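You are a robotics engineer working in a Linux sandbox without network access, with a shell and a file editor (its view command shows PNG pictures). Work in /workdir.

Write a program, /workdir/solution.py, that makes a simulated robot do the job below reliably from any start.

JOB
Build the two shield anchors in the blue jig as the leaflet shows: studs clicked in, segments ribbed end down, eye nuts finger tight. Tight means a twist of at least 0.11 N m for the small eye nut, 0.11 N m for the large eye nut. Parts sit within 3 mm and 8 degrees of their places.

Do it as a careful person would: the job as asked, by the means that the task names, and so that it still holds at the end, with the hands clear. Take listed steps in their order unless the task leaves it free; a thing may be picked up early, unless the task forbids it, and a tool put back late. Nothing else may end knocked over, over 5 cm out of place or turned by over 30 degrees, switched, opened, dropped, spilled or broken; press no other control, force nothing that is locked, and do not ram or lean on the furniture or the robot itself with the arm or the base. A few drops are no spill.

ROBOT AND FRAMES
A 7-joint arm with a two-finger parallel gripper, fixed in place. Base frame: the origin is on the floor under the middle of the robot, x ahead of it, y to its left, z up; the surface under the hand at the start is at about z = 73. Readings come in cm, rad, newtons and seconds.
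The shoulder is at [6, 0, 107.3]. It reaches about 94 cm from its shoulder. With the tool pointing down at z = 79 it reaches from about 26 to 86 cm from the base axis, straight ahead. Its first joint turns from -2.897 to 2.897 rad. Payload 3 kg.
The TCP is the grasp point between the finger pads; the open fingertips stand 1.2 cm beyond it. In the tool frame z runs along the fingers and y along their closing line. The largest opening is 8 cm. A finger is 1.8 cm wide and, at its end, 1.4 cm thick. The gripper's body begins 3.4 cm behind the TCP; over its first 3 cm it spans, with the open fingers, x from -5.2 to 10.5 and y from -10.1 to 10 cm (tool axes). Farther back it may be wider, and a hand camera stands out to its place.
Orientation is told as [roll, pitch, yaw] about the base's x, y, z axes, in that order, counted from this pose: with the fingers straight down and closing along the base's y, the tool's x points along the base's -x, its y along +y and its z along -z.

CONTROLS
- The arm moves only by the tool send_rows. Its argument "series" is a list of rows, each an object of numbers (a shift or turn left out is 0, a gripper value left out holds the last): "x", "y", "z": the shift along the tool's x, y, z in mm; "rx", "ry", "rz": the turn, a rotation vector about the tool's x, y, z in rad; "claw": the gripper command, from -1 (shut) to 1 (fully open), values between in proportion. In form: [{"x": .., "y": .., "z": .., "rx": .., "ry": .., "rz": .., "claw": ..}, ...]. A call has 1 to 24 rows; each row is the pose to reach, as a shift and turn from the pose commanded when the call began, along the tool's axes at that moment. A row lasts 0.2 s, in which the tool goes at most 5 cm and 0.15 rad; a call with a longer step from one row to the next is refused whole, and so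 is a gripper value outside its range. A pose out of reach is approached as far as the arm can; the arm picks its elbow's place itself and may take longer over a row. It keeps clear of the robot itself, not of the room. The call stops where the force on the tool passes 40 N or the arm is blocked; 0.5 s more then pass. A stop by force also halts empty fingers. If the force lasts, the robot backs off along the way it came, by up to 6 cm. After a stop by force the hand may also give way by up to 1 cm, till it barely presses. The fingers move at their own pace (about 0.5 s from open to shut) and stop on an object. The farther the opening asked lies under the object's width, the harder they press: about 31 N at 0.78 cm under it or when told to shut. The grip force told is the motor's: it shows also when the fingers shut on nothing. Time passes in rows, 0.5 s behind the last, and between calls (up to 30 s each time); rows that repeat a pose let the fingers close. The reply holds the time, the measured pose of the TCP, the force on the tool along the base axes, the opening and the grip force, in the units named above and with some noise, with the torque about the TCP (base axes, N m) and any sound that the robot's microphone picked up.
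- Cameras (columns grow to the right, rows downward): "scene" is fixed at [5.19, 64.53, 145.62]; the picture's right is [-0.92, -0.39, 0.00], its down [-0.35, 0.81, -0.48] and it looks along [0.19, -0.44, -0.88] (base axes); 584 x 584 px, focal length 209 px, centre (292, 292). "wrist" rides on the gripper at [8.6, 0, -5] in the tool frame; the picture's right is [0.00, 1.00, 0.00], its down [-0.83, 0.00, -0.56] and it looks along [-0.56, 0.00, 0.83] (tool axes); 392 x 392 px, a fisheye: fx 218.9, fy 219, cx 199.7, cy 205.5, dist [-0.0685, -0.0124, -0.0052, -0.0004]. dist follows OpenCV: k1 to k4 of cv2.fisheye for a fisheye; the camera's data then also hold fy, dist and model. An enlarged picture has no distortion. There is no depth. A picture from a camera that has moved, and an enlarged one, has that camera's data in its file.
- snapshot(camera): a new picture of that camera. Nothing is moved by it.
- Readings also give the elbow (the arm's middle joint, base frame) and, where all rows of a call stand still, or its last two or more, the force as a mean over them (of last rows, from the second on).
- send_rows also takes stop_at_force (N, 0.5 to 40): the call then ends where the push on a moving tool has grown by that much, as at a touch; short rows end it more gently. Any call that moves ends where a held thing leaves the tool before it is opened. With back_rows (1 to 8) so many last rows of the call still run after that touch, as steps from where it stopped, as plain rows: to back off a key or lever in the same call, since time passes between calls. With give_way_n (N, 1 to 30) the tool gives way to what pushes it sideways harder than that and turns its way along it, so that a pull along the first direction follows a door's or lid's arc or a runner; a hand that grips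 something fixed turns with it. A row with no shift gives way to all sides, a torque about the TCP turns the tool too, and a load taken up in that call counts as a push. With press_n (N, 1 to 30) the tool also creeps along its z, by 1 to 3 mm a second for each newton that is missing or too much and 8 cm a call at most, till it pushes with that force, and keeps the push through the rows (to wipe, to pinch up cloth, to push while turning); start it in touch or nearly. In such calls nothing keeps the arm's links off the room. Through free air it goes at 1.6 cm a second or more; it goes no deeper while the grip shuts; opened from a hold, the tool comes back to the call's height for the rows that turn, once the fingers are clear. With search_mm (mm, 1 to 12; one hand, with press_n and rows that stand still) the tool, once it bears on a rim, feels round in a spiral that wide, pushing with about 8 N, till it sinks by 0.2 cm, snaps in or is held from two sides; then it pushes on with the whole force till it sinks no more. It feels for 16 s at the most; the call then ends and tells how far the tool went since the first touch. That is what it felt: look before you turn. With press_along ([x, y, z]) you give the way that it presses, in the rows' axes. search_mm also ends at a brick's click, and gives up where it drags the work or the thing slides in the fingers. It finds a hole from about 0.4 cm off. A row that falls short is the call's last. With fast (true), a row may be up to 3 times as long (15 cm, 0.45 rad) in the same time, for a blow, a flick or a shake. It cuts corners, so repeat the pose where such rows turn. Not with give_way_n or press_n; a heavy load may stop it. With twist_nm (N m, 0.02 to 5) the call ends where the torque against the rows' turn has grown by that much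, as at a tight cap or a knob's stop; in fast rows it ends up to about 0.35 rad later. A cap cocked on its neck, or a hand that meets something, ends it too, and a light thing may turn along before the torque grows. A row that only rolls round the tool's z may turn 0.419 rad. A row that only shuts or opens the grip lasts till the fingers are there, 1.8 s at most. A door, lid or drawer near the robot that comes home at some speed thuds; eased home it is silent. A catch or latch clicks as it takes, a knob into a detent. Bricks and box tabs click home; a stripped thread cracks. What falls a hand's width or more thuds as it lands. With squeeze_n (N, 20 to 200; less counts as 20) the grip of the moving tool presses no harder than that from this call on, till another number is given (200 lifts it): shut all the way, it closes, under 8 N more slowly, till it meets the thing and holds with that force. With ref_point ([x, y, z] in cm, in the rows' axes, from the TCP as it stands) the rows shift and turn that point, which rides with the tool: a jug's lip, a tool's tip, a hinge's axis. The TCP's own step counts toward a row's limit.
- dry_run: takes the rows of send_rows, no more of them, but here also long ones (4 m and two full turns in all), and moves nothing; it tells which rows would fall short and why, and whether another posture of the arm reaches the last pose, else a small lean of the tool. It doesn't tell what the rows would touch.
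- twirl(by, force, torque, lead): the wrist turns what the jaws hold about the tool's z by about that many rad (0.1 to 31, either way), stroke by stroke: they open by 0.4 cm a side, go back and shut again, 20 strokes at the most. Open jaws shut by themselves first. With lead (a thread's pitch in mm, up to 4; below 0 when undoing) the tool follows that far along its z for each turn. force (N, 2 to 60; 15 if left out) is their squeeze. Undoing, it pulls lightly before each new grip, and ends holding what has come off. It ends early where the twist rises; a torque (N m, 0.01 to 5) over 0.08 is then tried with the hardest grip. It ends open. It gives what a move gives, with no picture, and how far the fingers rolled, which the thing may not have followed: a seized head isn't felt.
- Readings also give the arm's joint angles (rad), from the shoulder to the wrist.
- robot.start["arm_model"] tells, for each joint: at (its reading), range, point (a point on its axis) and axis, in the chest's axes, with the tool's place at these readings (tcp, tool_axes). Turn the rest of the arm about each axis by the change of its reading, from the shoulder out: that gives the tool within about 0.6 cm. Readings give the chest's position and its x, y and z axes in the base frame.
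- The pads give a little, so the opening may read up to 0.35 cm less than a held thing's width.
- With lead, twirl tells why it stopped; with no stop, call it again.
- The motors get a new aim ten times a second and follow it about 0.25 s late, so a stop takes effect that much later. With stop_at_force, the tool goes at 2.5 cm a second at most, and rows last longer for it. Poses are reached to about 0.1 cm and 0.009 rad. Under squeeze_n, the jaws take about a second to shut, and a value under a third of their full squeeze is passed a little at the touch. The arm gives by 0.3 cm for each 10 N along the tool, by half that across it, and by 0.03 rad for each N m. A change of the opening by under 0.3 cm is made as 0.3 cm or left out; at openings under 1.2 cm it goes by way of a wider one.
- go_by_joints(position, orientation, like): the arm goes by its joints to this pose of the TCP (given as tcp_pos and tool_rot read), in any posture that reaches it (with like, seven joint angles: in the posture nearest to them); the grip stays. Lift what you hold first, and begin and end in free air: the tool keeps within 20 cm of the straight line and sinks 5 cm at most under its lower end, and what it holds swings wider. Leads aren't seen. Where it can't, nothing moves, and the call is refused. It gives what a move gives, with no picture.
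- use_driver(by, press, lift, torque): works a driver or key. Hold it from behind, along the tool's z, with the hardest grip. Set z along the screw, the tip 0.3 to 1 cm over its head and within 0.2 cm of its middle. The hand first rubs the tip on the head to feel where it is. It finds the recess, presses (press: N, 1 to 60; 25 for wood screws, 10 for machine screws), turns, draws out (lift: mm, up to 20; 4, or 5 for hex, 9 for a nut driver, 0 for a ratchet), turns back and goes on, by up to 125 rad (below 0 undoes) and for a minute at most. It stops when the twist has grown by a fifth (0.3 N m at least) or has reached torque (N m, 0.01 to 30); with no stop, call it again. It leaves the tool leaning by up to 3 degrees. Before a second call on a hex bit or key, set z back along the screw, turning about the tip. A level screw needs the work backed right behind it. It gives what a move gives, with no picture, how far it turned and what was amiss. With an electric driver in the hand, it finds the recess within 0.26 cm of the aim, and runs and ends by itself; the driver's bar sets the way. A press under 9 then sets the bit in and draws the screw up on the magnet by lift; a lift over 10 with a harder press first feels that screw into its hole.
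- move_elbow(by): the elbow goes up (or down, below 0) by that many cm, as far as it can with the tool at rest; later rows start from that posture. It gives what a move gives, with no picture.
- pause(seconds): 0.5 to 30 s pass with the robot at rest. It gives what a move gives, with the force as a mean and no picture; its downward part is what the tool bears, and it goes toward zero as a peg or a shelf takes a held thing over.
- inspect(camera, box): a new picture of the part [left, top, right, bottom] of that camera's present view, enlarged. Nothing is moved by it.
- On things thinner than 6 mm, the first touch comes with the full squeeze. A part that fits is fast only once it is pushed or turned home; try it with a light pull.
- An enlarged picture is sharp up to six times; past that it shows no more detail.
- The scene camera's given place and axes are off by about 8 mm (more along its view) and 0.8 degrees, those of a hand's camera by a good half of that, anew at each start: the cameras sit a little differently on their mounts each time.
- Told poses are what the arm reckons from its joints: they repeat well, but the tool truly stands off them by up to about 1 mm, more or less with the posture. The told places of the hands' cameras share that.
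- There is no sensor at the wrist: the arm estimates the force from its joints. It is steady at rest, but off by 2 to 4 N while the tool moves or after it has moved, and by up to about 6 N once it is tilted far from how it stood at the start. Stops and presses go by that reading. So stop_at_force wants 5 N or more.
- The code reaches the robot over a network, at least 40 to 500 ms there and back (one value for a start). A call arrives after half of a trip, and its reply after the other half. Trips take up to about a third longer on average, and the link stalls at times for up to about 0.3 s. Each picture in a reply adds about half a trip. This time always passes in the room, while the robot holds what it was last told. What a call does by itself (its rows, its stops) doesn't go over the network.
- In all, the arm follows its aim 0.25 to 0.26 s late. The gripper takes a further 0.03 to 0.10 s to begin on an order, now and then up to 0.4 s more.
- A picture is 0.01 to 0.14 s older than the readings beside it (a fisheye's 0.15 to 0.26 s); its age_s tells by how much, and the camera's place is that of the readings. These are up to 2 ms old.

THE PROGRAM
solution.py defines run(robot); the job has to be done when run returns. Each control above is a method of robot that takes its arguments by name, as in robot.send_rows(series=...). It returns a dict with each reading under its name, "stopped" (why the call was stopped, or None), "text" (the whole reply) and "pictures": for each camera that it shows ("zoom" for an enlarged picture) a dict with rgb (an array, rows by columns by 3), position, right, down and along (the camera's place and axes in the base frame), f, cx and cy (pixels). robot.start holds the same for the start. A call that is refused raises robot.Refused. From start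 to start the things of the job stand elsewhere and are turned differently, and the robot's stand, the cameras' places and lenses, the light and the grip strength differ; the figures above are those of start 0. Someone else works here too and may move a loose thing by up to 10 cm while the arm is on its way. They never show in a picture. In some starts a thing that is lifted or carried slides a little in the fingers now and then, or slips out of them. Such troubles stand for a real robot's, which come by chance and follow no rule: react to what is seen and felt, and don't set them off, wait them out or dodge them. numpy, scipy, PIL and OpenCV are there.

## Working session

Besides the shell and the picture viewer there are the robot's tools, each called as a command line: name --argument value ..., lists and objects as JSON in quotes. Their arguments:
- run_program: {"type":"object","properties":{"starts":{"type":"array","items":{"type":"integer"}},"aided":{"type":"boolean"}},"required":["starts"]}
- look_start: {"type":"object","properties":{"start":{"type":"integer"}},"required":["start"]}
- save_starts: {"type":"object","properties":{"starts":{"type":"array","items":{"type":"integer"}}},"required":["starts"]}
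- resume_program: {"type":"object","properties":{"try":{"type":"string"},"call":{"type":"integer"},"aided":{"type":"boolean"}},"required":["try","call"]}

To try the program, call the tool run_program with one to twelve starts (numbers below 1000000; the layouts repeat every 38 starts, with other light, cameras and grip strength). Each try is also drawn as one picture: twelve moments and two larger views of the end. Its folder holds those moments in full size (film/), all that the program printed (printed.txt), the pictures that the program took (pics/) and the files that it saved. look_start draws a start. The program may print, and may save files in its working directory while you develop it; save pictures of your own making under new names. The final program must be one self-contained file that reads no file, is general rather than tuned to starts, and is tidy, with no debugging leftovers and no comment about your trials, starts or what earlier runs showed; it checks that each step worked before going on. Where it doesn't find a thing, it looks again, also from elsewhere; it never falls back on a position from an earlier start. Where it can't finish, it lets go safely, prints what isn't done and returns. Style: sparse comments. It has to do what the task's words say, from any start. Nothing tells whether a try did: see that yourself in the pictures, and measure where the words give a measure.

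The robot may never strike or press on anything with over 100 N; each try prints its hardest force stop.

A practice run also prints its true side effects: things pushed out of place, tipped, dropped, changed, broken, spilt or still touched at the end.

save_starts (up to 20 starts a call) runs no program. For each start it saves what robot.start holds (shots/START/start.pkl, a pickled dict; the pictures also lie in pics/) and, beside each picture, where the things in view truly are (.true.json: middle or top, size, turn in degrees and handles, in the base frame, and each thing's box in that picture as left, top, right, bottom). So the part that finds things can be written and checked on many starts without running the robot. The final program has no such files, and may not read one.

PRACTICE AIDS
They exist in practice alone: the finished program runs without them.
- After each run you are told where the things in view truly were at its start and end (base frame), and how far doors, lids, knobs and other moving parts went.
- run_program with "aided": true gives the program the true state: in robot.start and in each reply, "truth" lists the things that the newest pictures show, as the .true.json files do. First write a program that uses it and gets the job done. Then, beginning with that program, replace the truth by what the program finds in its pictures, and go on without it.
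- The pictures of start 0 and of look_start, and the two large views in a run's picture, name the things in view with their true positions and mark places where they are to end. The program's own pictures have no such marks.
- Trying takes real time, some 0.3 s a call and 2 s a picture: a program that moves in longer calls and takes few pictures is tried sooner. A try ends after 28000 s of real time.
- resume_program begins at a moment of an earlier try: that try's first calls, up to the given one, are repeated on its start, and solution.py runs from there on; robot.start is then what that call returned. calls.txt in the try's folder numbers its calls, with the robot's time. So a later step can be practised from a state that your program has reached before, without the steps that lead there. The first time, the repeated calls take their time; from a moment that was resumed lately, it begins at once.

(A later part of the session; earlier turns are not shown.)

```bash
cd /workdir && ls && wc -l src/*.py && cat mk.sh && cat ed.py
```

```text
__pycache__
build.sh
ds.py
e1.py
ed.py
last.sh
lib.py
m1.py
m2.py
m3.py
m4.py
m5.py
mc.sh
meas.py
mk.sh
mont.py
odd.sh
off.py
pics
runs
s2.py
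shots
show.py
solution.py
src
start0
sumlog.py
survey.py
sv.py
t1.py
t10.py
t11.py
t12.py
t13.py
t14.py
t15.py
t16.py
t17.py
t18.py
t19.py
t2.py
t20.py
t21.py
t3.py
t4.py
t5.py
t6.py
t7.py
t8.py
t9.py
tmp
tx.py
   282 src/a_geom.py
   133 src/b_models.py
    80 src/c_kin.py
   277 src/d_vision.py
    93 src/e_arm.py
   232 src/f_find.py
   270 src/g_plan.py
   102 src/h_bench.py
   151 src/i_scout.py
   540 src/j_job.py
    76 src/x1.py
    81 src/x2.py
    46 src/xdev.py
    49 src/xlib.py
    98 src/y.py
    16 src/zdrop.py
    10 src/zres.py
  2536 total
cat src/[a-w]_*.py src/xdev.py > lib.py; cat lib.py src/y.py > solution.py; python -m py_compile solution.py
def sub(p,*pairs):
    p='/workdir/src/'+p; s=open(p).read()
    for a,b in zip(pairs[::2],pairs[1::2]):
        assert a in s,(p,a); s=s.replace(a,b)
    open(p,'w').write(s)
def block(p,start,end,new):
    p='/workdir/src/'+p; s=open(p).read(); a=s.index(start); b=s.index(end,a+len(start)) if end else len(s)
    open(p,'w').write(s[:a]+new+s[b:])
```

```bash
cd /workdir && cat src/a_geom.py src/b_models.py src/c_kin.py
```

```text
"""Builds two shield anchors in the blue jig. Lengths are in cm, angles in rad."""
import collections
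import contextlib
import functools
import itertools
import warnings

import cv2
import numpy as np
from scipy import ndimage
from scipy.optimize import least_squares
from scipy.spatial.transform import Rotation

DEG = np.pi / 180
EX, EY, EZ = np.eye(3)


# ---------------------------------------------------------------- poses

def rot(vector):
    return cv2.Rodrigues(np.asarray(vector, float))[0]


def rotvec(matrix):
    return Rotation.from_matrix(matrix).as_rotvec()


def norm(v):
    return np.linalg.norm(v, axis=-1)


def unit(v):
    return v / np.maximum(norm(v), 1e-9)[..., None]


def heading(angle):
    return np.stack([np.cos(angle), np.sin(angle), np.zeros_like(angle)], -1)


def wrap(angle):
    return (angle + np.pi) % (2 * np.pi) - np.pi


def angle_between(a, b):
    return np.arccos(np.clip(unit(a) @ unit(b), -1, 1))


def turn_onto(a, b):
    axis = np.cross(a, b)
    if norm(axis) < 1e-6:
        axis = np.cross(a, EX if abs(a[0]) < 0.9 else EY)
    return rot(unit(axis) * angle_between(a, b))


class Pose:
    def __init__(self, p=(0, 0, 0), R=None):
        self.p = np.array(p, float)
        self.R = np.eye(3) if R is None else R

    def __matmul__(self, other):
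        return Pose(self.p + self.R @ other.p, self.R @ other.R)

    def __call__(self, points):
        return np.asarray(points) @ self.R.T + self.p

    def local(self, points):
        return (np.asarray(points) - self.p) @ self.R

    def inv(self):
        return Pose(-self.R.T @ self.p, self.R.T)

    def shifted(self, by):
        return Pose(self.p + by, self.R)

    def turned(self, R, about=None):
        about = self.p if about is None else about
        return Pose(about + R @ (self.p - about), R @ self.R)

    def toward(self, other, part):
        return Pose(self.p + part * (other.p - self.p),
                    self.R @ rot(part * rotvec(self.R.T @ other.R)))

    @property
    def z(self):
        return self.R[:, 2]


def near(a, b, shift, turn):
    return norm(a.p - b.p) < shift and norm(rotvec(a.R @ b.R.T)) < turn


def spins(count):
    return [Pose(R=rot(2 * np.pi * k / count * EZ)) for k in range(count)]


# ---------------------------------------------------------------- solids
# Each solid gives its signed distance and its edges (points, tangents) as seen from an eye.

def line_samples(a, b, step):
    a, b = np.asarray(a, float), np.asarray(b, float)
    n = max(1, int(round(norm(b - a) / step)))
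    return a + np.outer((np.arange(n) + 0.5) / n, b - a), np.tile(unit(b - a), (n, 1))


def join(pieces):
    return tuple(np.concatenate(column) for column in zip(*pieces))


class Lathe:
    """An anticlockwise (radius, height, crease) profile swept about z by +-half from +x."""
    CELL = 0.02

    def __init__(self, profile, half=np.pi, at=(0, 0, 0), step=0.25):
        self.profile = np.array(profile, float)
        self.half, self.at, self.step = half, np.array(at, float), step
        corners = self.profile[:, :2]
        self.sides = list(zip(corners, np.roll(corners, -1, 0)))
        pieces = []
        for r, z, crease in self.profile:
            if crease:
                n = int(max(5, 2 * half * r / step * crease))
                a = ((np.arange(n) + 0.5) / n * 2 - 1) * half
                pieces.append((r * heading(a) + z * EZ, heading(a + np.pi / 2)))
        if half < np.pi:
            for a, b in self.sides:
                if norm(b - a) > 0.25:
                    pieces += [self.meridian(a, b, s * half) for s in (-1, 1)]
        self.creases = join(pieces)
        self.low = corners[:, 1].min() - 1
        size = (corners.max(0) - [0, self.low] + 1) / self.CELL
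        mask = np.zeros((int(size[1]), int(size[0])), np.uint8)
        cv2.fillPoly(mask, [np.round((corners - [0, self.low]) / self.CELL).astype(np.int32)], 1)
        edt = ndimage.distance_transform_edt
        self.field = ((edt(1 - mask) - np.maximum(edt(mask) - 1, 0)) * self.CELL).astype('f4')

    def meridian(self, a, b, angle):
        u = heading(angle)
        step = self.step * (1.5 if norm(b - a) > 1.5 else 0.8)
        return line_samples(a[0] * u + a[1] * EZ, b[0] * u + b[1] * EZ, step)

    def edges(self, eye):
        eye = eye - self.at
        pieces = [self.creases]
        rho, phi = np.hypot(*eye[:2]) + 1e-6, np.arctan2(eye[1], eye[0])
        for a, b in self.sides:
            if b[1] - a[1] > 0.25:
                c = (a[0] + (b[0] - a[0]) / (b[1] - a[1]) * (eye[2] - a[1])) / rho
                if abs(c) < 1:
                    angles = wrap(phi + np.arccos(c) * np.array([-1, 1]))
                    pieces += [self.meridian(a, b, x) for x in angles if abs(x) <= self.half]
        points, tangents = join(pieces)
        return points + self.at, tangents

    def distance(self, points):
        x, y, z = (points[..., k] - self.at[k] for k in range(3))
        r = np.sqrt(x * x + y * y)
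        rows, cols = self.field.shape
        i = np.clip((z - self.low) / self.CELL + 0.5, 0, rows - 1).astype(int)
        j = np.minimum(r / self.CELL + 0.5, cols - 1).astype(int)
        d = self.field[i, j]
        if self.half < np.pi:
            d = np.maximum(d, np.abs(y) * np.cos(self.half) - x * np.sin(self.half))
        return d

    def surface(self, step):
        points = []
        for a, b in self.sides:
            for r, z in np.linspace(a, b, int(norm(b - a) / step) + 1, endpoint=False):
                angles = np.linspace(-self.half, self.half, int(2 * self.half * r / step) + 2)
                points.append(r * heading(angles) + z * EZ + self.at)
        return np.concatenate(points)


class Hoop:
    """A torus in the xz plane that reaches +-half from its top."""

    def __init__(self, radius, tube, height, half):
        self.radius, self.tube, self.height, self.half = radius, tube, height, half

    def spine(self, step):
        a = np.linspace(-self.half, self.half, int(2 * self.half * self.radius / step) + 2)
        out = np.stack([np.sin(a), 0 * a, np.cos(a)], -1)
        return self.radius * out + self.height * EZ, out

    def edges(self, eye):
        centres, out = self.spine(0.3)
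        along = np.cross(EY, out)
        v = eye - centres
        v -= along * np.sum(v * along, -1, keepdims=True)
        a = np.minimum(self.tube / norm(v), 1)[:, None]
        side = np.sqrt(1 - a * a) * np.cross(along, unit(v))
        normals = np.concatenate([a * unit(v) + side, a * unit(v) - side])
        points = np.tile(centres, (2, 1)) + self.tube * normals
        return points, unit(np.cross(normals, eye - points))

    def distance(self, points):
        x, y, z = points[..., 0], points[..., 1], points[..., 2] - self.height
        d = np.sqrt((np.sqrt(x * x + z * z) - self.radius) ** 2 + y * y) - self.tube
        return np.maximum(d, np.abs(x) * np.cos(self.half) - z * np.sin(self.half))

    def surface(self, step):
        centres, out = self.spine(step)
        return np.concatenate([centres + self.tube * (np.cos(a) * out + np.sin(a) * EY)
                               for a in np.arange(8) * np.pi / 4])


class Box:
    def __init__(self, low, high, step=0.6):
        self.low, self.high, self.step = np.array(low, float), np.array(high, float), step
        self.corners = np.where(list(np.ndindex(2, 2, 2)), self.high, self.low)

    def creases(self):
        return join([line_samples(self.corners[k], self.corners[k + bit], self.step)
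                     for k in range(8) for bit in (1, 2, 4) if not k & bit])

    def edges(self, eye):
        return self.creases

    def distance(self, points):
        d = np.maximum(self.low - points, points - self.high)
        return np.maximum(np.maximum(d[..., 0], d[..., 1]), d[..., 2])

    def surface(self, step):
        axes = [np.linspace(a, b, int((b - a) / step) + 2) for a, b in zip(self.low, self.high)]
        faces = [np.meshgrid(*axes[:k], axes[k][[0, -1]], *axes[k + 1:]) for k in range(3)]
        return np.concatenate([np.stack(pair, -1).reshape(-1, 3) for pair in faces])


class Shape:
    def __init__(self, kind, solids, **dims):
        self.kind, self.solids = kind, solids
        self.__dict__.update(dims)
        self.points = np.concatenate([s.surface(0.25) for s in solids])
        self.middle = (self.points.min(0) + self.points.max(0)) / 2
        self.reach = norm(self.points - self.middle).max()

    def distance(self, points):
        return np.minimum.reduce([s.distance(points) for s in self.solids])

    def hides(self, points, eye, margin=-0.012):
        """Which points are hidden from the eye by this shape (all in its own frame)."""
        rays = unit(eye - points)
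        nearest = np.sum((self.middle - points) * rays, -1)
        chord = (self.reach + 0.5) ** 2 - norm(self.middle - points) ** 2 + nearest ** 2
        half = np.sqrt(np.maximum(chord, 0))
        first = np.maximum(nearest - half, 0.05)
        last = np.minimum(nearest + half, norm(eye - points))
        hit = np.flatnonzero(last > first)
        steps = np.linspace(0, 1, 40) ** np.where(first[hit] > 0.05, 1, 2)[:, None]
        t = first[hit, None] + steps * (last - first)[hit, None]
        hidden = np.zeros(len(points), bool)
        if len(hit):
            hidden[hit] = self.distance(points[hit, None] + t[..., None] * rays[hit, None]).min(1) < margin
        return hidden

    def edges(self, eye):
        points, tangents = join([s.edges(eye) for s in self.solids])
        seen = ~self.hides(points, eye)
        return points[seen], tangents[seen]


class Body:
    def __init__(self, shape, pose, score=0.0):
        self.shape, self.pose, self.score = shape, pose, score

    @property
    def middle(self):
        return self.pose(self.shape.middle)

    @property
    def points(self):
        return self.pose(self.shape.points)

    def turned(self, vector, about=None):
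        return Body(self.shape, self.pose.turned(rot(vector), self.middle if about is None else about))

    def distance(self, points):
        return self.shape.distance(self.pose.local(points))

    def hides(self, points, eye, margin):
        return self.shape.hides(self.pose.local(points), self.pose.local(eye), margin)


# ---------------------------------------------------------------- the things of the job

TABLE_Z = 73.0
BENCH_X, BENCH_Y = (-44, 58), (-25, 36)
CHEST_CORNER = (BENCH_X[0] - 2.5, 1, 22)
CUP_X = (-6.5, 6.5)
CUP_TOP = 4.9
PLATE_TOP = 1.3
BOARD_TOP = 0.9
PEG_SHOULDER = 1.7
RACK_TOP = 2.7
SLOTS_X = (-3.5, 1.5, -8.5)
SEGMENT_HALF = 54 * DEG
SIZES = ("small", "large")
ROUND = ("stud", "band", "ferrule", "washer")


def make_parts(size):
    r = (0.8, 1.0)[size]
    tall, long = (10.8, 12.3)[size], (7.4, 8.6)[size]
    inner, outer = r + 0.04, 1.5 * r + 0.22

    def part(kind, finish, solids, **dims):
        return Shape(kind, solids, size=size, finish=finish, name=f"{SIZES[size]} {kind}", **dims)

    def ring(kind, finish, hole, rim, height, bevel):
        profile = [(hole, bevel, 1), (rim, bevel, 1), (rim, height - bevel, 1), (hole, height - bevel, 1)]
        if kind == "ferrule":
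            profile[:1] = [(hole, height - 0.3, 1), (rim - 0.14, height - 0.3, 0), (rim - 0.14, bevel, 1)]
        return part(kind, finish, [Lathe(profile)], rim=rim, height=height)

    foot, neck, plain = ((1.17, 1.08, 7.22), (1.44, 1.31, 8.88))[size]
    stud = Lathe([(0, 0, 0), (foot, 0, 1), (neck, 1.58, 1), (r - 0.04, 1.58, 0), (r - 0.04, plain, 1),
                  (r, plain + 0.12, 0), (r, tall - 0.2, 0), (r - 0.14, tall, 2), (0, tall, 0)])
    ribs = [(outer, z, 0.5) for z in (0.95, 1.57, 2.19)]
    segment = Lathe([(inner + 0.2, 0, 1), (outer, 0, 1), *ribs, (outer, 3.25, 0), (outer + 0.16, 3.45, 0),
                     (outer + 0.16, 3.65, 1), (outer, 3.65, 0), (outer, long - 0.62, 0.6),
                     (outer - 0.22, long, 1.5), (inner, long, 1.5), (inner, 0.8, 0)], SEGMENT_HALF)
    collar = Lathe([(r, 0.04, 1), (2.2 * r, 0.04, 1), (2.2 * r, 1.6 * r - 0.04, 1), (r, 1.6 * r - 0.04, 1)])
    parts = [part("stud", "bronze", [stud], rim=r, height=tall),
             part("segment", "bronze", [segment], rim=outer, height=long, inner=inner),
             ring("band", "black", outer + 0.05, outer + 0.21, 1.0, 0.03),
             ring("ferrule", "steel", r + 0.055, outer + 0.19, 1.2, 0.01),
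             ring("washer", "bronze", r + 0.05, outer + 0.58, 0.3, 0.04),
             part("eye nut", "bronze", [collar, Hoop(2.9 * r, 0.8 * r, 3.56 * r, 2.3)], rim=2.2 * r,
                  height=7.26 * r, unit=r, pitch=r / 4)]
    return {p.kind: p for p in parts}


def make_jig():
    solids = [Box((-11, -4, 0), (11, 4, PLATE_TOP)), *[Box((x, -1.2, 0), (x + 2.3, 1.2, 0.6)) for x in (-13.3, 11)]]
    for x, r in zip(CUP_X, (2.3, 2.6)):
        solids.append(Lathe([(r - 0.86, PLATE_TOP, 0), (r, PLATE_TOP, 1), (r, CUP_TOP, 1), (r - 0.7, CUP_TOP, 1),
                             (r - 0.86, CUP_TOP - 0.14, 1)], at=(x, 0, 0), step=0.35))
    bolt = [(0, 0.6, 0), (0.5, 0.6, 0), (0.5, 1.0, 1), (0, 1.0, 0)]
    return Shape("jig", solids + [Lathe(bolt, at=(x, 0, 0)) for x in (-12.3, 12.3)])


def make_board(size):
    block, rack, ends, r = ((2.2, 1.3, 1.9, 0.6), (2.5, 1.4, 2.25, 0.8))[size]
    peg = [(0, BOARD_TOP, 0), (r + 0.5, BOARD_TOP, 0), (r + 0.5, PEG_SHOULDER, 0), (r, PEG_SHOULDER, 0), (r, 2.2, 1),
           (0, 2.2, 0)]
    return Shape("board", [Box((-11.5, -11, 0), (11.5, 11, BOARD_TOP)),
                           Box((-8.5 - ends, 8 - rack, BOARD_TOP), (1.5 + ends, 8 + rack, RACK_TOP)),
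                           Box((7.5 - block, 8 - block, BOARD_TOP), (7.5 + block, 8 + block, RACK_TOP)),
                           Lathe(peg, at=(7, 0, 0))])


class Drawing(Shape):
    """A shape that is recognised by the given lines alone."""

    def __init__(self, kind, solids, lines, step):
        super().__init__(kind, solids)
        self.lines = join([line_samples(a, b, step) for a, b in lines])

    def edges(self, eye):
        return self.lines


def finger_edges(opening):
    lines = [((0.88, 0.96, -0.45), (0.88, 0.96, 0.85)), ((0.8, 0.84, -0.53), (-0.8, 0.84, -0.53)),
             ((-0.88, 0.1, -0.53), (-0.88, 0.75, -0.53)), ((0.88, 0.1, 1.01), (0.88, 0.85, 1.01)),
             ((0.88, 0.88, -0.6), (0.88, 1.6, -1.7))] + opening / 2 * EY
    return Drawing("fingers", [Box((-1, -1, -1), (1, 1, 1))], [*lines, *lines * (1, -1, 1)], 0.07)


def make_leaflet():
    """It is drawn lying in its xy plane, with the middle of its lower edge at the origin."""
    lines = [((x, 0.8, 0), (x, 27, 0)) for x in (-21, -20.2, -6.73, 6.73, 20.2, 21)]
    lines += [((-20.2, y, 0), (20.2, y, 0)) for y in (0, 0.8, 9.55, 18.3, 27.05, 30.1)]
    return Drawing("leaflet", [Box((-21, 0, -0.3), (21, 30.1, 0))], lines, 1.5)


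def make_chest():
    """The chest of drawers beside the table, from the near corner of its top."""
    lines = [((0, 0, 0), (-25, 0, 0)), ((0, 0, 0), (0, 25, 0))]
    return Drawing("chest", [Box((-30, 0, -20), (0, 42, 0)), Box((-30, 8, 0), (-4, 42, 40))], lines, 1.0)


class Hand(Shape):
    """The fingers at an opening, and the gripper's body, as boxes in the tool frame."""
    BODY = [Box((-2.1, -10.3, -6.5), (2.1, 10.3, -3.4)), Box((-3.0, -10.3, -12.3), (3.0, 10.3, -6.0)),
            Box((-5.3, -1.7, -8.2), (0, 1.7, -4.1)), Box((6.8, -1.8, -8.4), (10.7, 1.8, -4.3)),
            Box((0, -1, -9.8), (8, 1, -6.5)), Box((-4.5, -8.8, -15.6), (4.5, 4.5, -10.3))]
    FINGER = [((-0.9, 0, -0.6), (0.9, 1.45, 1.2)), ((-1.0, 0.8, -1.4), (1.0, 2.15, -0.55)),
              ((-1.05, 1.3, -3.4), (1.05, 2.65, -1.4))]

    def __init__(self, opening):
        ends = [(np.array(box) + opening / 2 * EY) * (1, side, 1) for box in self.FINGER for side in (1, -1)]
        self.kind, self.solids = "hand", [Box(x.min(0), x.max(0)) for x in ends]
        self.middle, self.reach = np.array([0, 0, -1.0]), opening / 2 + 3.6

    def points(self):
        return np.concatenate([box.surface(0.4 if k < 2 else 0.8) for k, box in enumerate(self.solids)])


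PARTS = [make_parts(size) for size in (0, 1)]
BOARDS = [make_board(size) for size in (0, 1)]
JIG = make_jig()
LEAFLET = make_leaflet()
CHEST = make_chest()


def seats(frame, shape):
    """The poses in which a part sits in its place in the jig."""
    top = 3.0 + PARTS[shape.size]["segment"].height
    height = {"stud": 1.4, "segment": 3.0, "band": 6.65, "ferrule": top - 1.0, "washer": top + 0.2,
              "eye nut": top + 0.5}[shape.kind]
    seat = frame @ Pose((CUP_X[shape.size], 0, height), rot(90 * DEG * EZ))
    return [seat @ turn for turn in spins(3 if shape.kind == "segment" else 24)]


# ---------------------------------------------------------------- arm kinematics

TOOL_DOWN = np.diag([-1.0, 1.0, -1.0])


def tool_axes(yaw, lean=0.0):
    """Fingers down, then leant by lean to point along the heading yaw; the camera trails."""
    return rot(yaw * EZ) @ rot(-lean * EY) @ TOOL_DOWN


class Kinematics:
    STRETCHED = 0.62

    def __init__(self, start):
        model = start["arm_model"]
        chest = Pose(start["chest position"], np.array(start["chest axes"]).T)
        self.at = np.array(model["at"])
        self.points = chest(model["point"])
        self.axes = unit(np.array(model["axis"]) @ chest.R.T)
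        self.tool = chest @ Pose(model["tcp"], rot(rotvec(np.array(model["tool_axes"]).T)))
        self.low, self.high = (np.array(model["range"]) + [0.1, -0.1]).T
        self.low[3] = self.STRETCHED
        self.shoulder = self.points[0]
        self.cross = np.array([np.cross(np.eye(3), a) for a in self.axes])

    def bearing(self, point):
        return np.arctan2(point[1] - self.shoulder[1], point[0] - self.shoulder[0])

    def radius(self, point):
        return norm(point[..., :2] - self.shoulder[:2])

    def forward(self, q):
        """Tool points, tool axes, joint points and joint axes for rows of joint angles."""
        d = (q - self.at)[..., None, None]
        turns = np.eye(3) + np.sin(d) * self.cross + (1 - np.cos(d)) * (self.cross @ self.cross)
        R, p = np.tile(np.eye(3), (len(q), 1, 1)), np.tile(self.shoulder, (len(q), 1))
        points, axes = [], []
        for k, link in enumerate(np.diff([*self.points, self.tool.p], axis=0)):
            points.append(p)
            axes.append(R @ self.axes[k])
            R = R @ turns[:, k]
            p = p + R @ link
        return p, R @ self.tool.R, np.stack(points, 1), np.stack(axes, 1)

    def pose(self, q):
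        p, R, _, _ = self.forward(q[None])
        return Pose(p[0], R[0])

    def solve(self, poses, seeds, relax=0.0, rounds=14):
        """Joint angles near the seeds that reach the poses, and which of them do."""
        goal_p, goal_R = np.array([x.p for x in poses]), np.array([x.R for x in poses])
        q = np.array(seeds, float)
        for k in range(rounds + 1):
            p, R, points, axes = self.forward(q)
            error = np.c_[(goal_p - p) / 30, rotvec(goal_R @ R.transpose(0, 2, 1))]
            if k == rounds or (not relax and norm(error).max() < 1e-3):
                return q, norm(error) < 3e-3
            Jt = np.concatenate([np.cross(axes, p[:, None] - points) / 30, axes], -1)
            J = Jt.transpose(0, 2, 1)
            drift = -q * [0, 0, 1, 0, 0.1, 0, 0] * relax * (k < rounds - 6)
            rest = error[..., None] - J @ drift[..., None]
            step = drift + (Jt @ np.linalg.solve(J @ Jt + 2e-3 * np.eye(6), rest))[..., 0]
            step *= np.minimum(1, 0.6 / (np.abs(step).max(1, keepdims=True) + 1e-9))
            q = np.clip(q + step, self.low, self.high)

    def strain(self, q):
        room = np.minimum(q - self.low, self.high - q)
        return (q ** 2 @ [0, 0, 0.6, 0, 0.06, 0, 0] + 0.02 * (q[..., 6] + 0.8) ** 2
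                + 4 * np.sum(np.maximum(0.3 - room, 0) ** 2, -1))

    def postures(self, poses):
        """The easiest elbow-up posture for each pose and its strain (inf if out of reach)."""
        wrists = [(0, 1.0, 0.6), (0, 1.0, -2.2), (1.7, 0.8, -2.0), (-1.7, 0.8, 0.9), (1.7, 0.8, 0.9),
                  (-1.7, 0.8, -2.0)]
        seeds = [(self.bearing(x.p), 0.5, 0, 1.8, *w) for x in poses for w in wrists]
        q, ok = self.solve([x for x in poses for _ in wrists], seeds, 0.4, 22)
        strain = np.where(ok & (np.abs(q[:, 2]) < 0.9), self.strain(q), np.inf).reshape(len(poses), -1)
        return q.reshape(len(poses), -1, 7)[np.arange(len(poses)), strain.argmin(1)], strain.min(1)
```

```bash
cd /workdir && cat src/g_plan.py src/h_bench.py
```

```text
# ---------------------------------------------------------------- planning

SAFE_HEIGHT = 16.5
PAD_MIDDLE, PAD_HALF = 0.32, 0.88
BACK_OFF = Pose(-4.5 * EZ)
DRAG, CARRY, FIT = range(3)

Grasp = collections.namedtuple("Grasp", "pose width slack use cost")
Station = collections.namedtuple("Station", "cost index pose hover q")
Pick = collections.namedtuple("Pick", "cost part station grasp opening squeeze vantage floor low")
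Shove = collections.namedtuple("Shove", "part station opening way on_top")


class Relief:
    """The heights of all things on the table, widened by each of the margins."""
    CELL = 0.15
    MARGINS = (0.15, 0.3, 0.6, 1.2, 2.4)

    def __init__(self, frame, bodies):
        self.frame = frame @ Pose((-72, -40, 0))
        self.size = np.int32(np.array([144, 100]) / self.CELL)
        heights = np.zeros(self.size.prod(), "f4")
        for body in bodies:
            np.maximum.at(heights, *self.cells(body.points))
        layers = [heights.reshape(self.size)]
        for growth in np.diff([0, *self.MARGINS]):
            reach = round(growth / self.CELL)
            disc = norm(grid((reach, reach), 1)).reshape(2 * reach + 1, -1) < reach + 0.45
            layers.append(cv2.dilate(layers[-1], np.uint8(disc)))
        self.heights = np.reshape(layers[1:], (len(self.MARGINS), -1))

    def cells(self, points):
        local = np.float32(self.frame.local(points))
        cell = np.clip(np.int32(local[..., :2] / self.CELL), 0, self.size - 1)
        return cell[..., 0] * self.size[1] + cell[..., 1], local[..., 2]

    def depths(self, points):
        """For each margin, how far each point lies under the relief."""
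        cells, z = self.cells(points)
        return self.heights[:, cells] - z


@functools.cache
def grasps(shape):
    """Tool poses in the part's frame. Slack is how far the fingers may be raised off an obstacle."""
    found = []

    def add(leans, turns, at, edge, width, slack, cost=0.0, use=FIT, frame=Pose()):
        for lean, turn in itertools.product({s * a * DEG for a in leans for s in (-1, 1)}, turns):
            R = rot(turn * DEG * EZ) @ rot(lean * EY) @ TOOL_DOWN
            pad = np.array([at[0], 0, at[1] + edge * PAD_HALF * (abs(np.cos(lean)) + abs(np.sin(lean)))])
            found.append(Grasp(frame @ Pose(pad - PAD_MIDDLE * R[:, 2], R), width, slack, use,
                               cost + 1.5 * abs(abs(lean) - leans[0] * DEG)))

    leans, level = (0, 8, 15, 22, 30, 38, 45, 60, 75, 90), (90, 75, 105, 60, 120, 45, 135, 30, 150)
    if shape.kind == "stud":
        add(leans, [0], (0, shape.height - 1.9), 0, 2 * shape.rim, 0.5)
        add((90, 75, 60), [0], (0, shape.height - 4.0), 0, 2 * shape.rim, 0.5, 1.2)
        add(level, [0], (0, 4.5), 0, 2 * shape.rim, 0.5, 1.2, CARRY)
    elif shape.kind == "segment":
        corner, back = shape.rim * heading(SEGMENT_HALF), shape.inner * np.cos(SEGMENT_HALF)
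        add(leans[:-1], (0, 180), (corner[0] + 0.2, shape.height - 1.15), 1, 2 * corner[1], 0.3)
        add([90], (0, 180), (corner[0], shape.height - 1.35), 1, 2 * corner[1], 0.75, 1.2)
        for skew in (0, -12, 12):
            add(leans, (90 + skew, 270 + skew), ((back + shape.rim) / 2, shape.height - 2), 1,
                shape.rim - back + abs(skew) / 100, 0.5, 1 + abs(skew) / 6, CARRY)
        for height, cost in ((4.8, 1), (1.7, 1.6), (shape.height - 1.5, 1.6)):
            add(level[:7], (0, 180), (corner[0], height), 0, 2 * corner[1], 0.9, cost, CARRY)
    elif shape.kind == "eye nut":
        u = shape.unit
        add(leans[:5], (0, 180), (0, 6.1 * u - PAD_MIDDLE), 0, 1.6 * u, 0)
        for slant in (0, -12, 12, -24, 24):
            eye = Pose(3.56 * u * EZ, rot(slant * DEG * EY))
            add(level, (90, 270), (0, 0), 0, 7.3 * u, 0.6, abs(slant) / 20, CARRY if slant else FIT, eye)
        for side in (-1, 1):
            collar = Pose(0.8 * u * EZ, rot(side * 90 * DEG * EX))
            add(leans[:7], (0, 180), (0, 0.9 * u), 1, 1.6 * u, 0.4, 1, CARRY, collar)
        add((*level, 165), (90, 270), (0, u), -1, 2 * shape.rim, 0.5, 3, DRAG if shape.size else CARRY)
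    else:
        lowest, slack = (-0.5, 0.7) if shape.kind == "washer" else (0.2, 0.35)
        add(leans, [0], (0, lowest), 1, 2 * shape.rim, slack)
        for aside in (-0.5, 0.5):
            add(leans[:5:2], [0], (aside, lowest), 1, 2 * shape.rim, slack + 0.15, 1.5, CARRY)
        add((180, 165, 150, 135, 130), [0], (0, shape.height - lowest - 0.1), -1, 2 * shape.rim, slack, 0, CARRY)
    return sorted(found, key=lambda grasp: grasp.cost)


def placed(poses, points):
    return np.array([pose(points) for pose in poses])


class Planner:
    PALM = np.concatenate([box.surface(1.1) for box in Hand.BODY])
    FINGERS = Hand(8).points
    BALL = np.array([-EZ, *[np.cos(a) * heading(k * np.pi / 4) - np.sin(a) * EZ for a in (0, 0.8) for k in range(8)]])
    FINGER_COSTS = np.array([2.0, 0.8, 0.0])
    SHOVE_AXES = [turn.R @ TOOL_DOWN @ rot(15 * DEG * tilt) for turn in spins(24) for tilt in (0 * EX, EX, -EX, EY, -EY)]

    def __init__(self, kin, frame, bodies, cramped):
        self.kin, self.frame, self.relief = kin, frame, Relief(frame, bodies)
        self.palm_prices = np.array([0.0, 0.4, 1.2, 6.0 if cramped else np.inf, np.inf])

    def palm_costs(self, poses):
        depths = self.relief.depths(placed(poses, self.PALM))[1:].max(-1)
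        return self.palm_prices[np.sum(depths > np.c_[[-0.25, -0.45, -0.45, -0.45]], 0)]

    def fingers_clear(self, poses):
        return self.relief.depths(placed(poses, self.FINGERS))[-1].max(-1) < -1

    def links_clear(self, q):
        _, R, joints, axes = self.kin.forward(q)
        elbow, wrist, last = joints[:, 3], joints[:, 5], joints[:, 6]
        balls = [(wrist + part * (elbow - wrist), 6.5) for part in (0, 0.15, 0.3, 0.5)]
        balls += [(wrist + side * 7 * axes[:, 5], 5.5) for side in (-1, 1)]
        balls += [(last + along * R[:, :, 2], 5.0) for along in (-3, -7, -11.5)]
        points = np.concatenate([centre[:, None] + radius * self.BALL for centre, radius in balls], 1)
        return self.relief.depths(points)[-1].max(-1) < -1

    def climb(self, points):
        """How far the points have to rise to be at a safe height."""
        return max(self.frame.p[2] + SAFE_HEIGHT - points[:, 2].min(), self.relief.depths(points)[3].max() + 2)

    def station(self, poses, load, costs=0.0, back_off=False):
        """The cheapest of the tool poses that can be reached straight down from a safe height."""
        costs = costs + self.palm_costs(poses)
        if back_off:
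            costs = costs + self.palm_costs([pose @ BACK_OFF for pose in poses])
        indices = np.flatnonzero(np.isfinite(costs))
        if not len(indices):
            return None
        poses = [poses[k] for k in indices]
        q, strain = self.kin.postures(poses)
        hovers = [x.shifted(max(self.climb(x(np.r_[load, self.FINGERS])), 4) * EZ) for x in poses]
        q_hover, ok = self.kin.solve(hovers, q)
        if back_off:
            ok &= self.kin.solve([pose @ BACK_OFF for pose in poses], q)[1]
        total = np.where(ok & self.links_clear(q), costs[indices] + (strain + self.kin.strain(q_hover)) / 2, np.inf)
        k = total.argmin()
        return Station(total[k], indices[k], poses[k], hovers[k], q_hover[k]) if np.isfinite(total[k]) else None

    def take(self, part, grasp):
        """The best way to come down on the part with this grasp."""
        turns = spins(24 if part.shape.kind in ROUND else 1)
        poses = [part.pose @ turn @ grasp.pose for turn in turns]
        poses = [pose for pose in poses if pose.z[2] < 0.1 and abs(pose.R[2, 1]) < 0.6]
        if not poses:
            return None
        openings = [grasp.width + gap for gap in (2.0, 1.2, 0.8)]
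        depths = [self.relief.depths(placed(poses, Hand(opening).points))[:3].max(-1) for opening in openings]
        depths = np.concatenate(depths) + 0.1
        lifts = np.maximum(depths, 0)
        costs = np.where(lifts <= grasp.slack, 2 * lifts + np.tile(self.FINGER_COSTS, 3)[:, None], np.inf)
        choice = costs.argmin(0)
        depths = depths[choice, np.arange(len(poses))]
        poses = [pose.shifted(max(depth, 0) * EZ) for pose, depth in zip(poses, depths)]
        tilts = [2 * abs(pose.R[2, 1]) for pose in poses]
        station = self.station(poses, Hand(0).points, costs.min(0) + tilts)
        if not station:
            return None
        depth = depths[station.index]
        squeeze = 20 if part.shape.kind == "segment" and part.pose.z[2] > 0.9 else 200
        vantage = max(4, part.points[:, 2].max() + 2.2 - station.pose.p[2],
                      self.relief.depths(station.pose(self.FINGERS))[1].max() + 0.5)
        return Pick(grasp.cost + station.cost, part, station, grasp, openings[choice[station.index] // 3],
                    squeeze, vantage, station.pose.p[2] + min(depth, 0), depth > 0.5)

    def put(self, held, seats):
        """The best way to bring a held body, given in the tool frame, to one of the seats."""
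        poses = [seat @ held.pose.inv() for seat in seats]
        return self.station(poses, held.points, back_off=True)

    def plan(self, part, seats=None, use=CARRY, failed=()):
        """The cheapest pick of the part that also serves to bring it to one of the seats."""
        best = None
        for grasp in grasps(part.shape):
            handicap = 0.3 * failed.count(grasp) ** 2
            if grasp.use < use or (best and grasp.cost + handicap >= best.cost):
                continue
            pick = self.take(part, grasp)
            if pick and (not best or pick.cost + handicap < best.cost):
                put = seats and self.put(Body(part.shape, grasp.pose.inv()), seats)
                cost = pick.cost + handicap + (put.cost if put else np.inf if seats else 0)
                if cost < (best.cost if best else np.inf):
                    best = pick._replace(cost=cost)
        return best

    def drags(self, pick):
        """Level shifts along which the gripped part and the hand stay clear, those toward the robot first."""
        start = pick.station.pose
        load = np.r_[start.local(pick.part.points[::3]), Hand(pick.grasp.width).points]
        shifts = [length * heading(k * np.pi / 8) for k in range(16) for length in (3, 6, 9)]
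        for shift in sorted(shifts, key=lambda shift: abs(self.kin.radius(start.p + shift) - 56)):
            way = [start.shifted(part * shift + 0.4 * EZ) for part in np.linspace(0.2, 1, 9)]
            q, strain = self.kin.postures(way)
            if self.relief.depths(placed(way, load))[0].max() < 0 and self.links_clear(q).all():
                if np.isfinite(strain + self.palm_costs(way)).all():
                    yield shift

    def shove(self, part, shift, bare, on_top):
        """The best way for a fingertip to shift the part, from behind or by bearing on it. Bare lacks the part."""
        along, points = unit(shift), part.points
        aside = np.cross(EZ, along)
        way = np.linspace(0, 1, 7)[:, None, None] * (shift + along)
        if np.mean(bare.relief.depths(points[::3] + 0.3 * EZ + way[1:-1])[0] > 0, 1).max() > 0.04:
            return None
        points = points[np.abs((points - part.middle) @ aside) < 1.6]
        foot, slack = np.r_[part.middle[:2], points[:, 2].min()], max(0.6 * np.ptp(points[:, 2]), 0.2)
        behind = ((points - foot) @ along).min() - 1.7
        starts = [(-0.6, 0), (0, 0), (0.6, 0)] if on_top else [(behind, 0), (behind, -0.7), (behind, 0.7)]
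        for opening, tips in ((0, [0]), (8, [-4.7, 4.7])):
            fingers, poses, costs = Hand(opening).points, [], []
            for R, tip, (k, (ahead, off)) in itertools.product(self.SHOVE_AXES, tips, enumerate(starts)):
                pose = Pose(foot + ahead * along + off * aside - R @ (0, tip, 1.2), R)
                lift = max(self.relief.depths(pose(fingers))[0].max() + 0.1, 0)
                most = lift - 0.15 if on_top else slack
                if (on_top or lift < most) and np.isfinite(self.palm_costs([pose.shifted(most * EZ)])[0]):
                    least = bare.relief.depths(pose(fingers) + way)[0].max() + 0.1
                    if least < most:
                        poses.append(pose.shifted(max(lift, least) * EZ))
                        askew = 30 * (1 + R[2, 2]) if on_top else abs(np.sin(2 * angle_between(R[:, 1], along)))
                        costs.append(0.4 * k + askew + self.palm_costs([poses[-1].shifted(*at) for at in way]).max())
            station = self.station(poses, fingers, np.array(costs)) if poses else None
            if station and self.kin.solve([station.pose.shifted(shift + along)], [station.q])[1][0]:
                return Shove(part, station, opening, shift + along, on_top)

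    def openness(self):
        """Cells on the ground, and how handy each is: level, far from tall things and edges, and in easy reach."""
        cells = floor_grid(self.frame, (CHEST_CORNER[0] - 1, BENCH_X[1]), BENCH_Y, 1.0)
        own, _, _, nearby, _ = self.relief.depths(cells)
        edt = ndimage.distance_transform_edt
        merit = np.minimum(edt(nearby < np.minimum(own, BOARD_TOP) + 0.2), 6) + 0.4 * np.minimum(edt(nearby < 5), 14)
        merit -= 0.5 * np.maximum(np.abs(self.kin.radius(cells) - 58) - 14, 0)
        x, y, _ = np.moveaxis(self.frame.local(cells), -1, 0)
        merit += 0.4 * np.minimum(np.minimum.reduce([x - BENCH_X[0], BENCH_X[1] - x, y - BENCH_Y[0]]) - 15, 0)
        return cells + own[..., None] * EZ, merit

    def merit(self, point):
        cells, merit = self.openness
        return merit.flat[norm(cells - point).argmin()]

    def free_spots(self, count, shunned=()):
        cells, merit = self.openness
        merit = merit - sum(2.0 * (norm(cells - place) < 9) for place in shunned)
        for _ in range(count):
            spot = cells[np.unravel_index(merit.argmax(), merit.shape)]
            merit[norm(cells - spot) < 6] = -np.inf
            yield spot

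    def intrusion(self, postures, load):
        """How far the hand and its load come into the widest relief on the joints' way."""
        q = np.concatenate([np.linspace(a, b, 20) for a, b in zip(postures, postures[1:])])
        poses = [Pose(p, R) for p, R in zip(*self.kin.forward(q)[:2])]
        depths = self.relief.depths(placed(poses, np.r_[self.PALM, load]))[2:].max(-1)
        allowed = np.maximum(depths[:, [0, -1]].max(1, keepdims=True) + 0.2, -1.5)
        return max((depths - allowed).max(), 0) + 3 * (not self.links_clear(q).all())

    def route(self, start, goal, load):
        """Postures from start to goal, by way of higher and nearer ones where the direct way isn't clear."""
        routes = [[start, goal]]
        ends = [self.kin.pose(q) for q in routes[0]]
        hub = self.frame((0, -8, 0))
        for rise, inward in ((5, 0.0), (5, 0.15), (10, 0.05), (10, 0.3), (18, 0.3), (18, 0.7)):
            if not self.intrusion(routes[-1], load):
                return routes[-1]
            vias = [end.shifted(rise * EZ + inward * (hub - end.p) * (1, 1, 0)) for end in ends]
            routes.append([start, *self.kin.solve(vias, routes[0])[0], goal])
        return min(routes, key=lambda route: self.intrusion(route, load))


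# ---------------------------------------------------------------- the bench

class Lost(Exception):
    """A part isn't as it should be; carries a message and the place to look at."""


class Stuck(Exception):
    """The job can't go on."""


class Bench:
    """What is known about the things on the table, and the arm's ways among them."""

    def __init__(self, arm):
        self.arm, self.kin = arm, arm.kin
        self.frame = Pose((55, 0, TABLE_Z), rot(-90 * DEG * EZ))
        self.fixed, self.loose, self.built, self.refuted = [], [], [], []
        self.held, self.cramped = None, False
        self.planned = None, None

    @property
    def bodies(self):
        return self.fixed + self.loose + self.built

    def planner_with(self, parts):
        return Planner(self.kin, self.frame, self.fixed + parts, self.cramped)

    @property
    def planner(self):
        state = [self.frame, self.cramped, *self.bodies]
        if self.planned[0] != state:
            self.planned = state, self.planner_with(self.loose + self.built)
        return self.planned[1]

    @property
    def load(self):
        points = Hand(self.arm.opening).points
        return np.r_[points, self.held.points[::3]] if self.held else points

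    def around(self, point, but=None):
        return [body for body in self.bodies if body is not but and body.shape.kind not in ("leaflet", "chest")
                and norm(body.middle - point) < body.shape.reach + 9]

    def missing(self):
        """How many parts of each shape are unaccounted for."""
        needed = {shape: 3 if kind == "segment" else 1 for parts in PARTS for kind, shape in parts.items()}
        return collections.Counter(needed) - collections.Counter(body.shape for body in self.loose + self.built)

    def rise(self, extra=0):
        arm = self.arm
        for inward in (0, 0.4):
            lack = extra + self.planner.climb(arm.aim(np.r_[self.load, Planner.FINGERS]))
            way = lack * (EZ - inward * heading(self.kin.bearing(arm.aim.p)))
            if lack < 0.5 or arm.move(arm.aim.shifted(way)) or arm.reply["stopped"]:
                return

    def travel(self, goal, q):
        for extra in (0, 8):
            self.rise(extra)
            postures = self.planner.route(self.arm.q, q, self.load)
            if all(self.leg(start, end, goal if end is q else None) for start, end in zip(postures, postures[1:])):
                return
        raise Stuck(f"the arm was stopped on its way: {self.arm.reply['stopped']}")

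    def leg(self, start, end, goal=None):
        self.check_hold()
        change = np.abs(end - start).max()
        if change < 2:
            try:
                arrived = self.arm.swing(goal or self.kin.pose(end), end)
                self.check_hold()
                return arrived
            except self.arm.robot.Refused as refusal:
                if change < 0.3:
                    raise Stuck(f"the arm found no way: {refusal}") from refusal
        return self.leg(start, (start + end) / 2) and self.leg((start + end) / 2, end, goal)

    def go(self, poses):
        """Goes to the first of the poses that is in easy reach."""
        q, strain = self.kin.postures(poses)
        costs = strain + 0.25 * np.arange(len(poses)) + self.planner.palm_costs(poses)
        costs[~(self.planner.links_clear(q) & self.planner.fingers_clear(poses))] = np.inf
        k = costs.argmin()
        if np.isfinite(costs[k]):
            self.travel(poses[k], q[k])
        return np.isfinite(costs[k])

    def look_at(self, centre, radius, distance, sides=(-30, 30), lean=0, facing=None):
        """Pictures of a place from some degrees to either side of a bearing, by default that from the robot."""
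        facing, pictures = self.kin.bearing(centre) if facing is None else facing, []
        for side in sorted(sides, key=lambda side: heading(facing + side * DEG) @ self.arm.tool.R[:, 0]):
            axes = [tool_axes(facing + (side + turn) * DEG, (lean + more) * DEG)
                    for turn in (0, -25, 25, -50, 50) for more in (0, -12, 12, 22)]
            if self.go([self.arm.viewpoint(centre, distance, R) for R in axes]):
                pictures.append(self.arm.look(centre, radius))
        return pictures

    def check_hold(self):
        if self.held and self.arm.empty:
            raise Lost(f"the {self.held.shape.name} slipped out", self.arm.tool.p)
```

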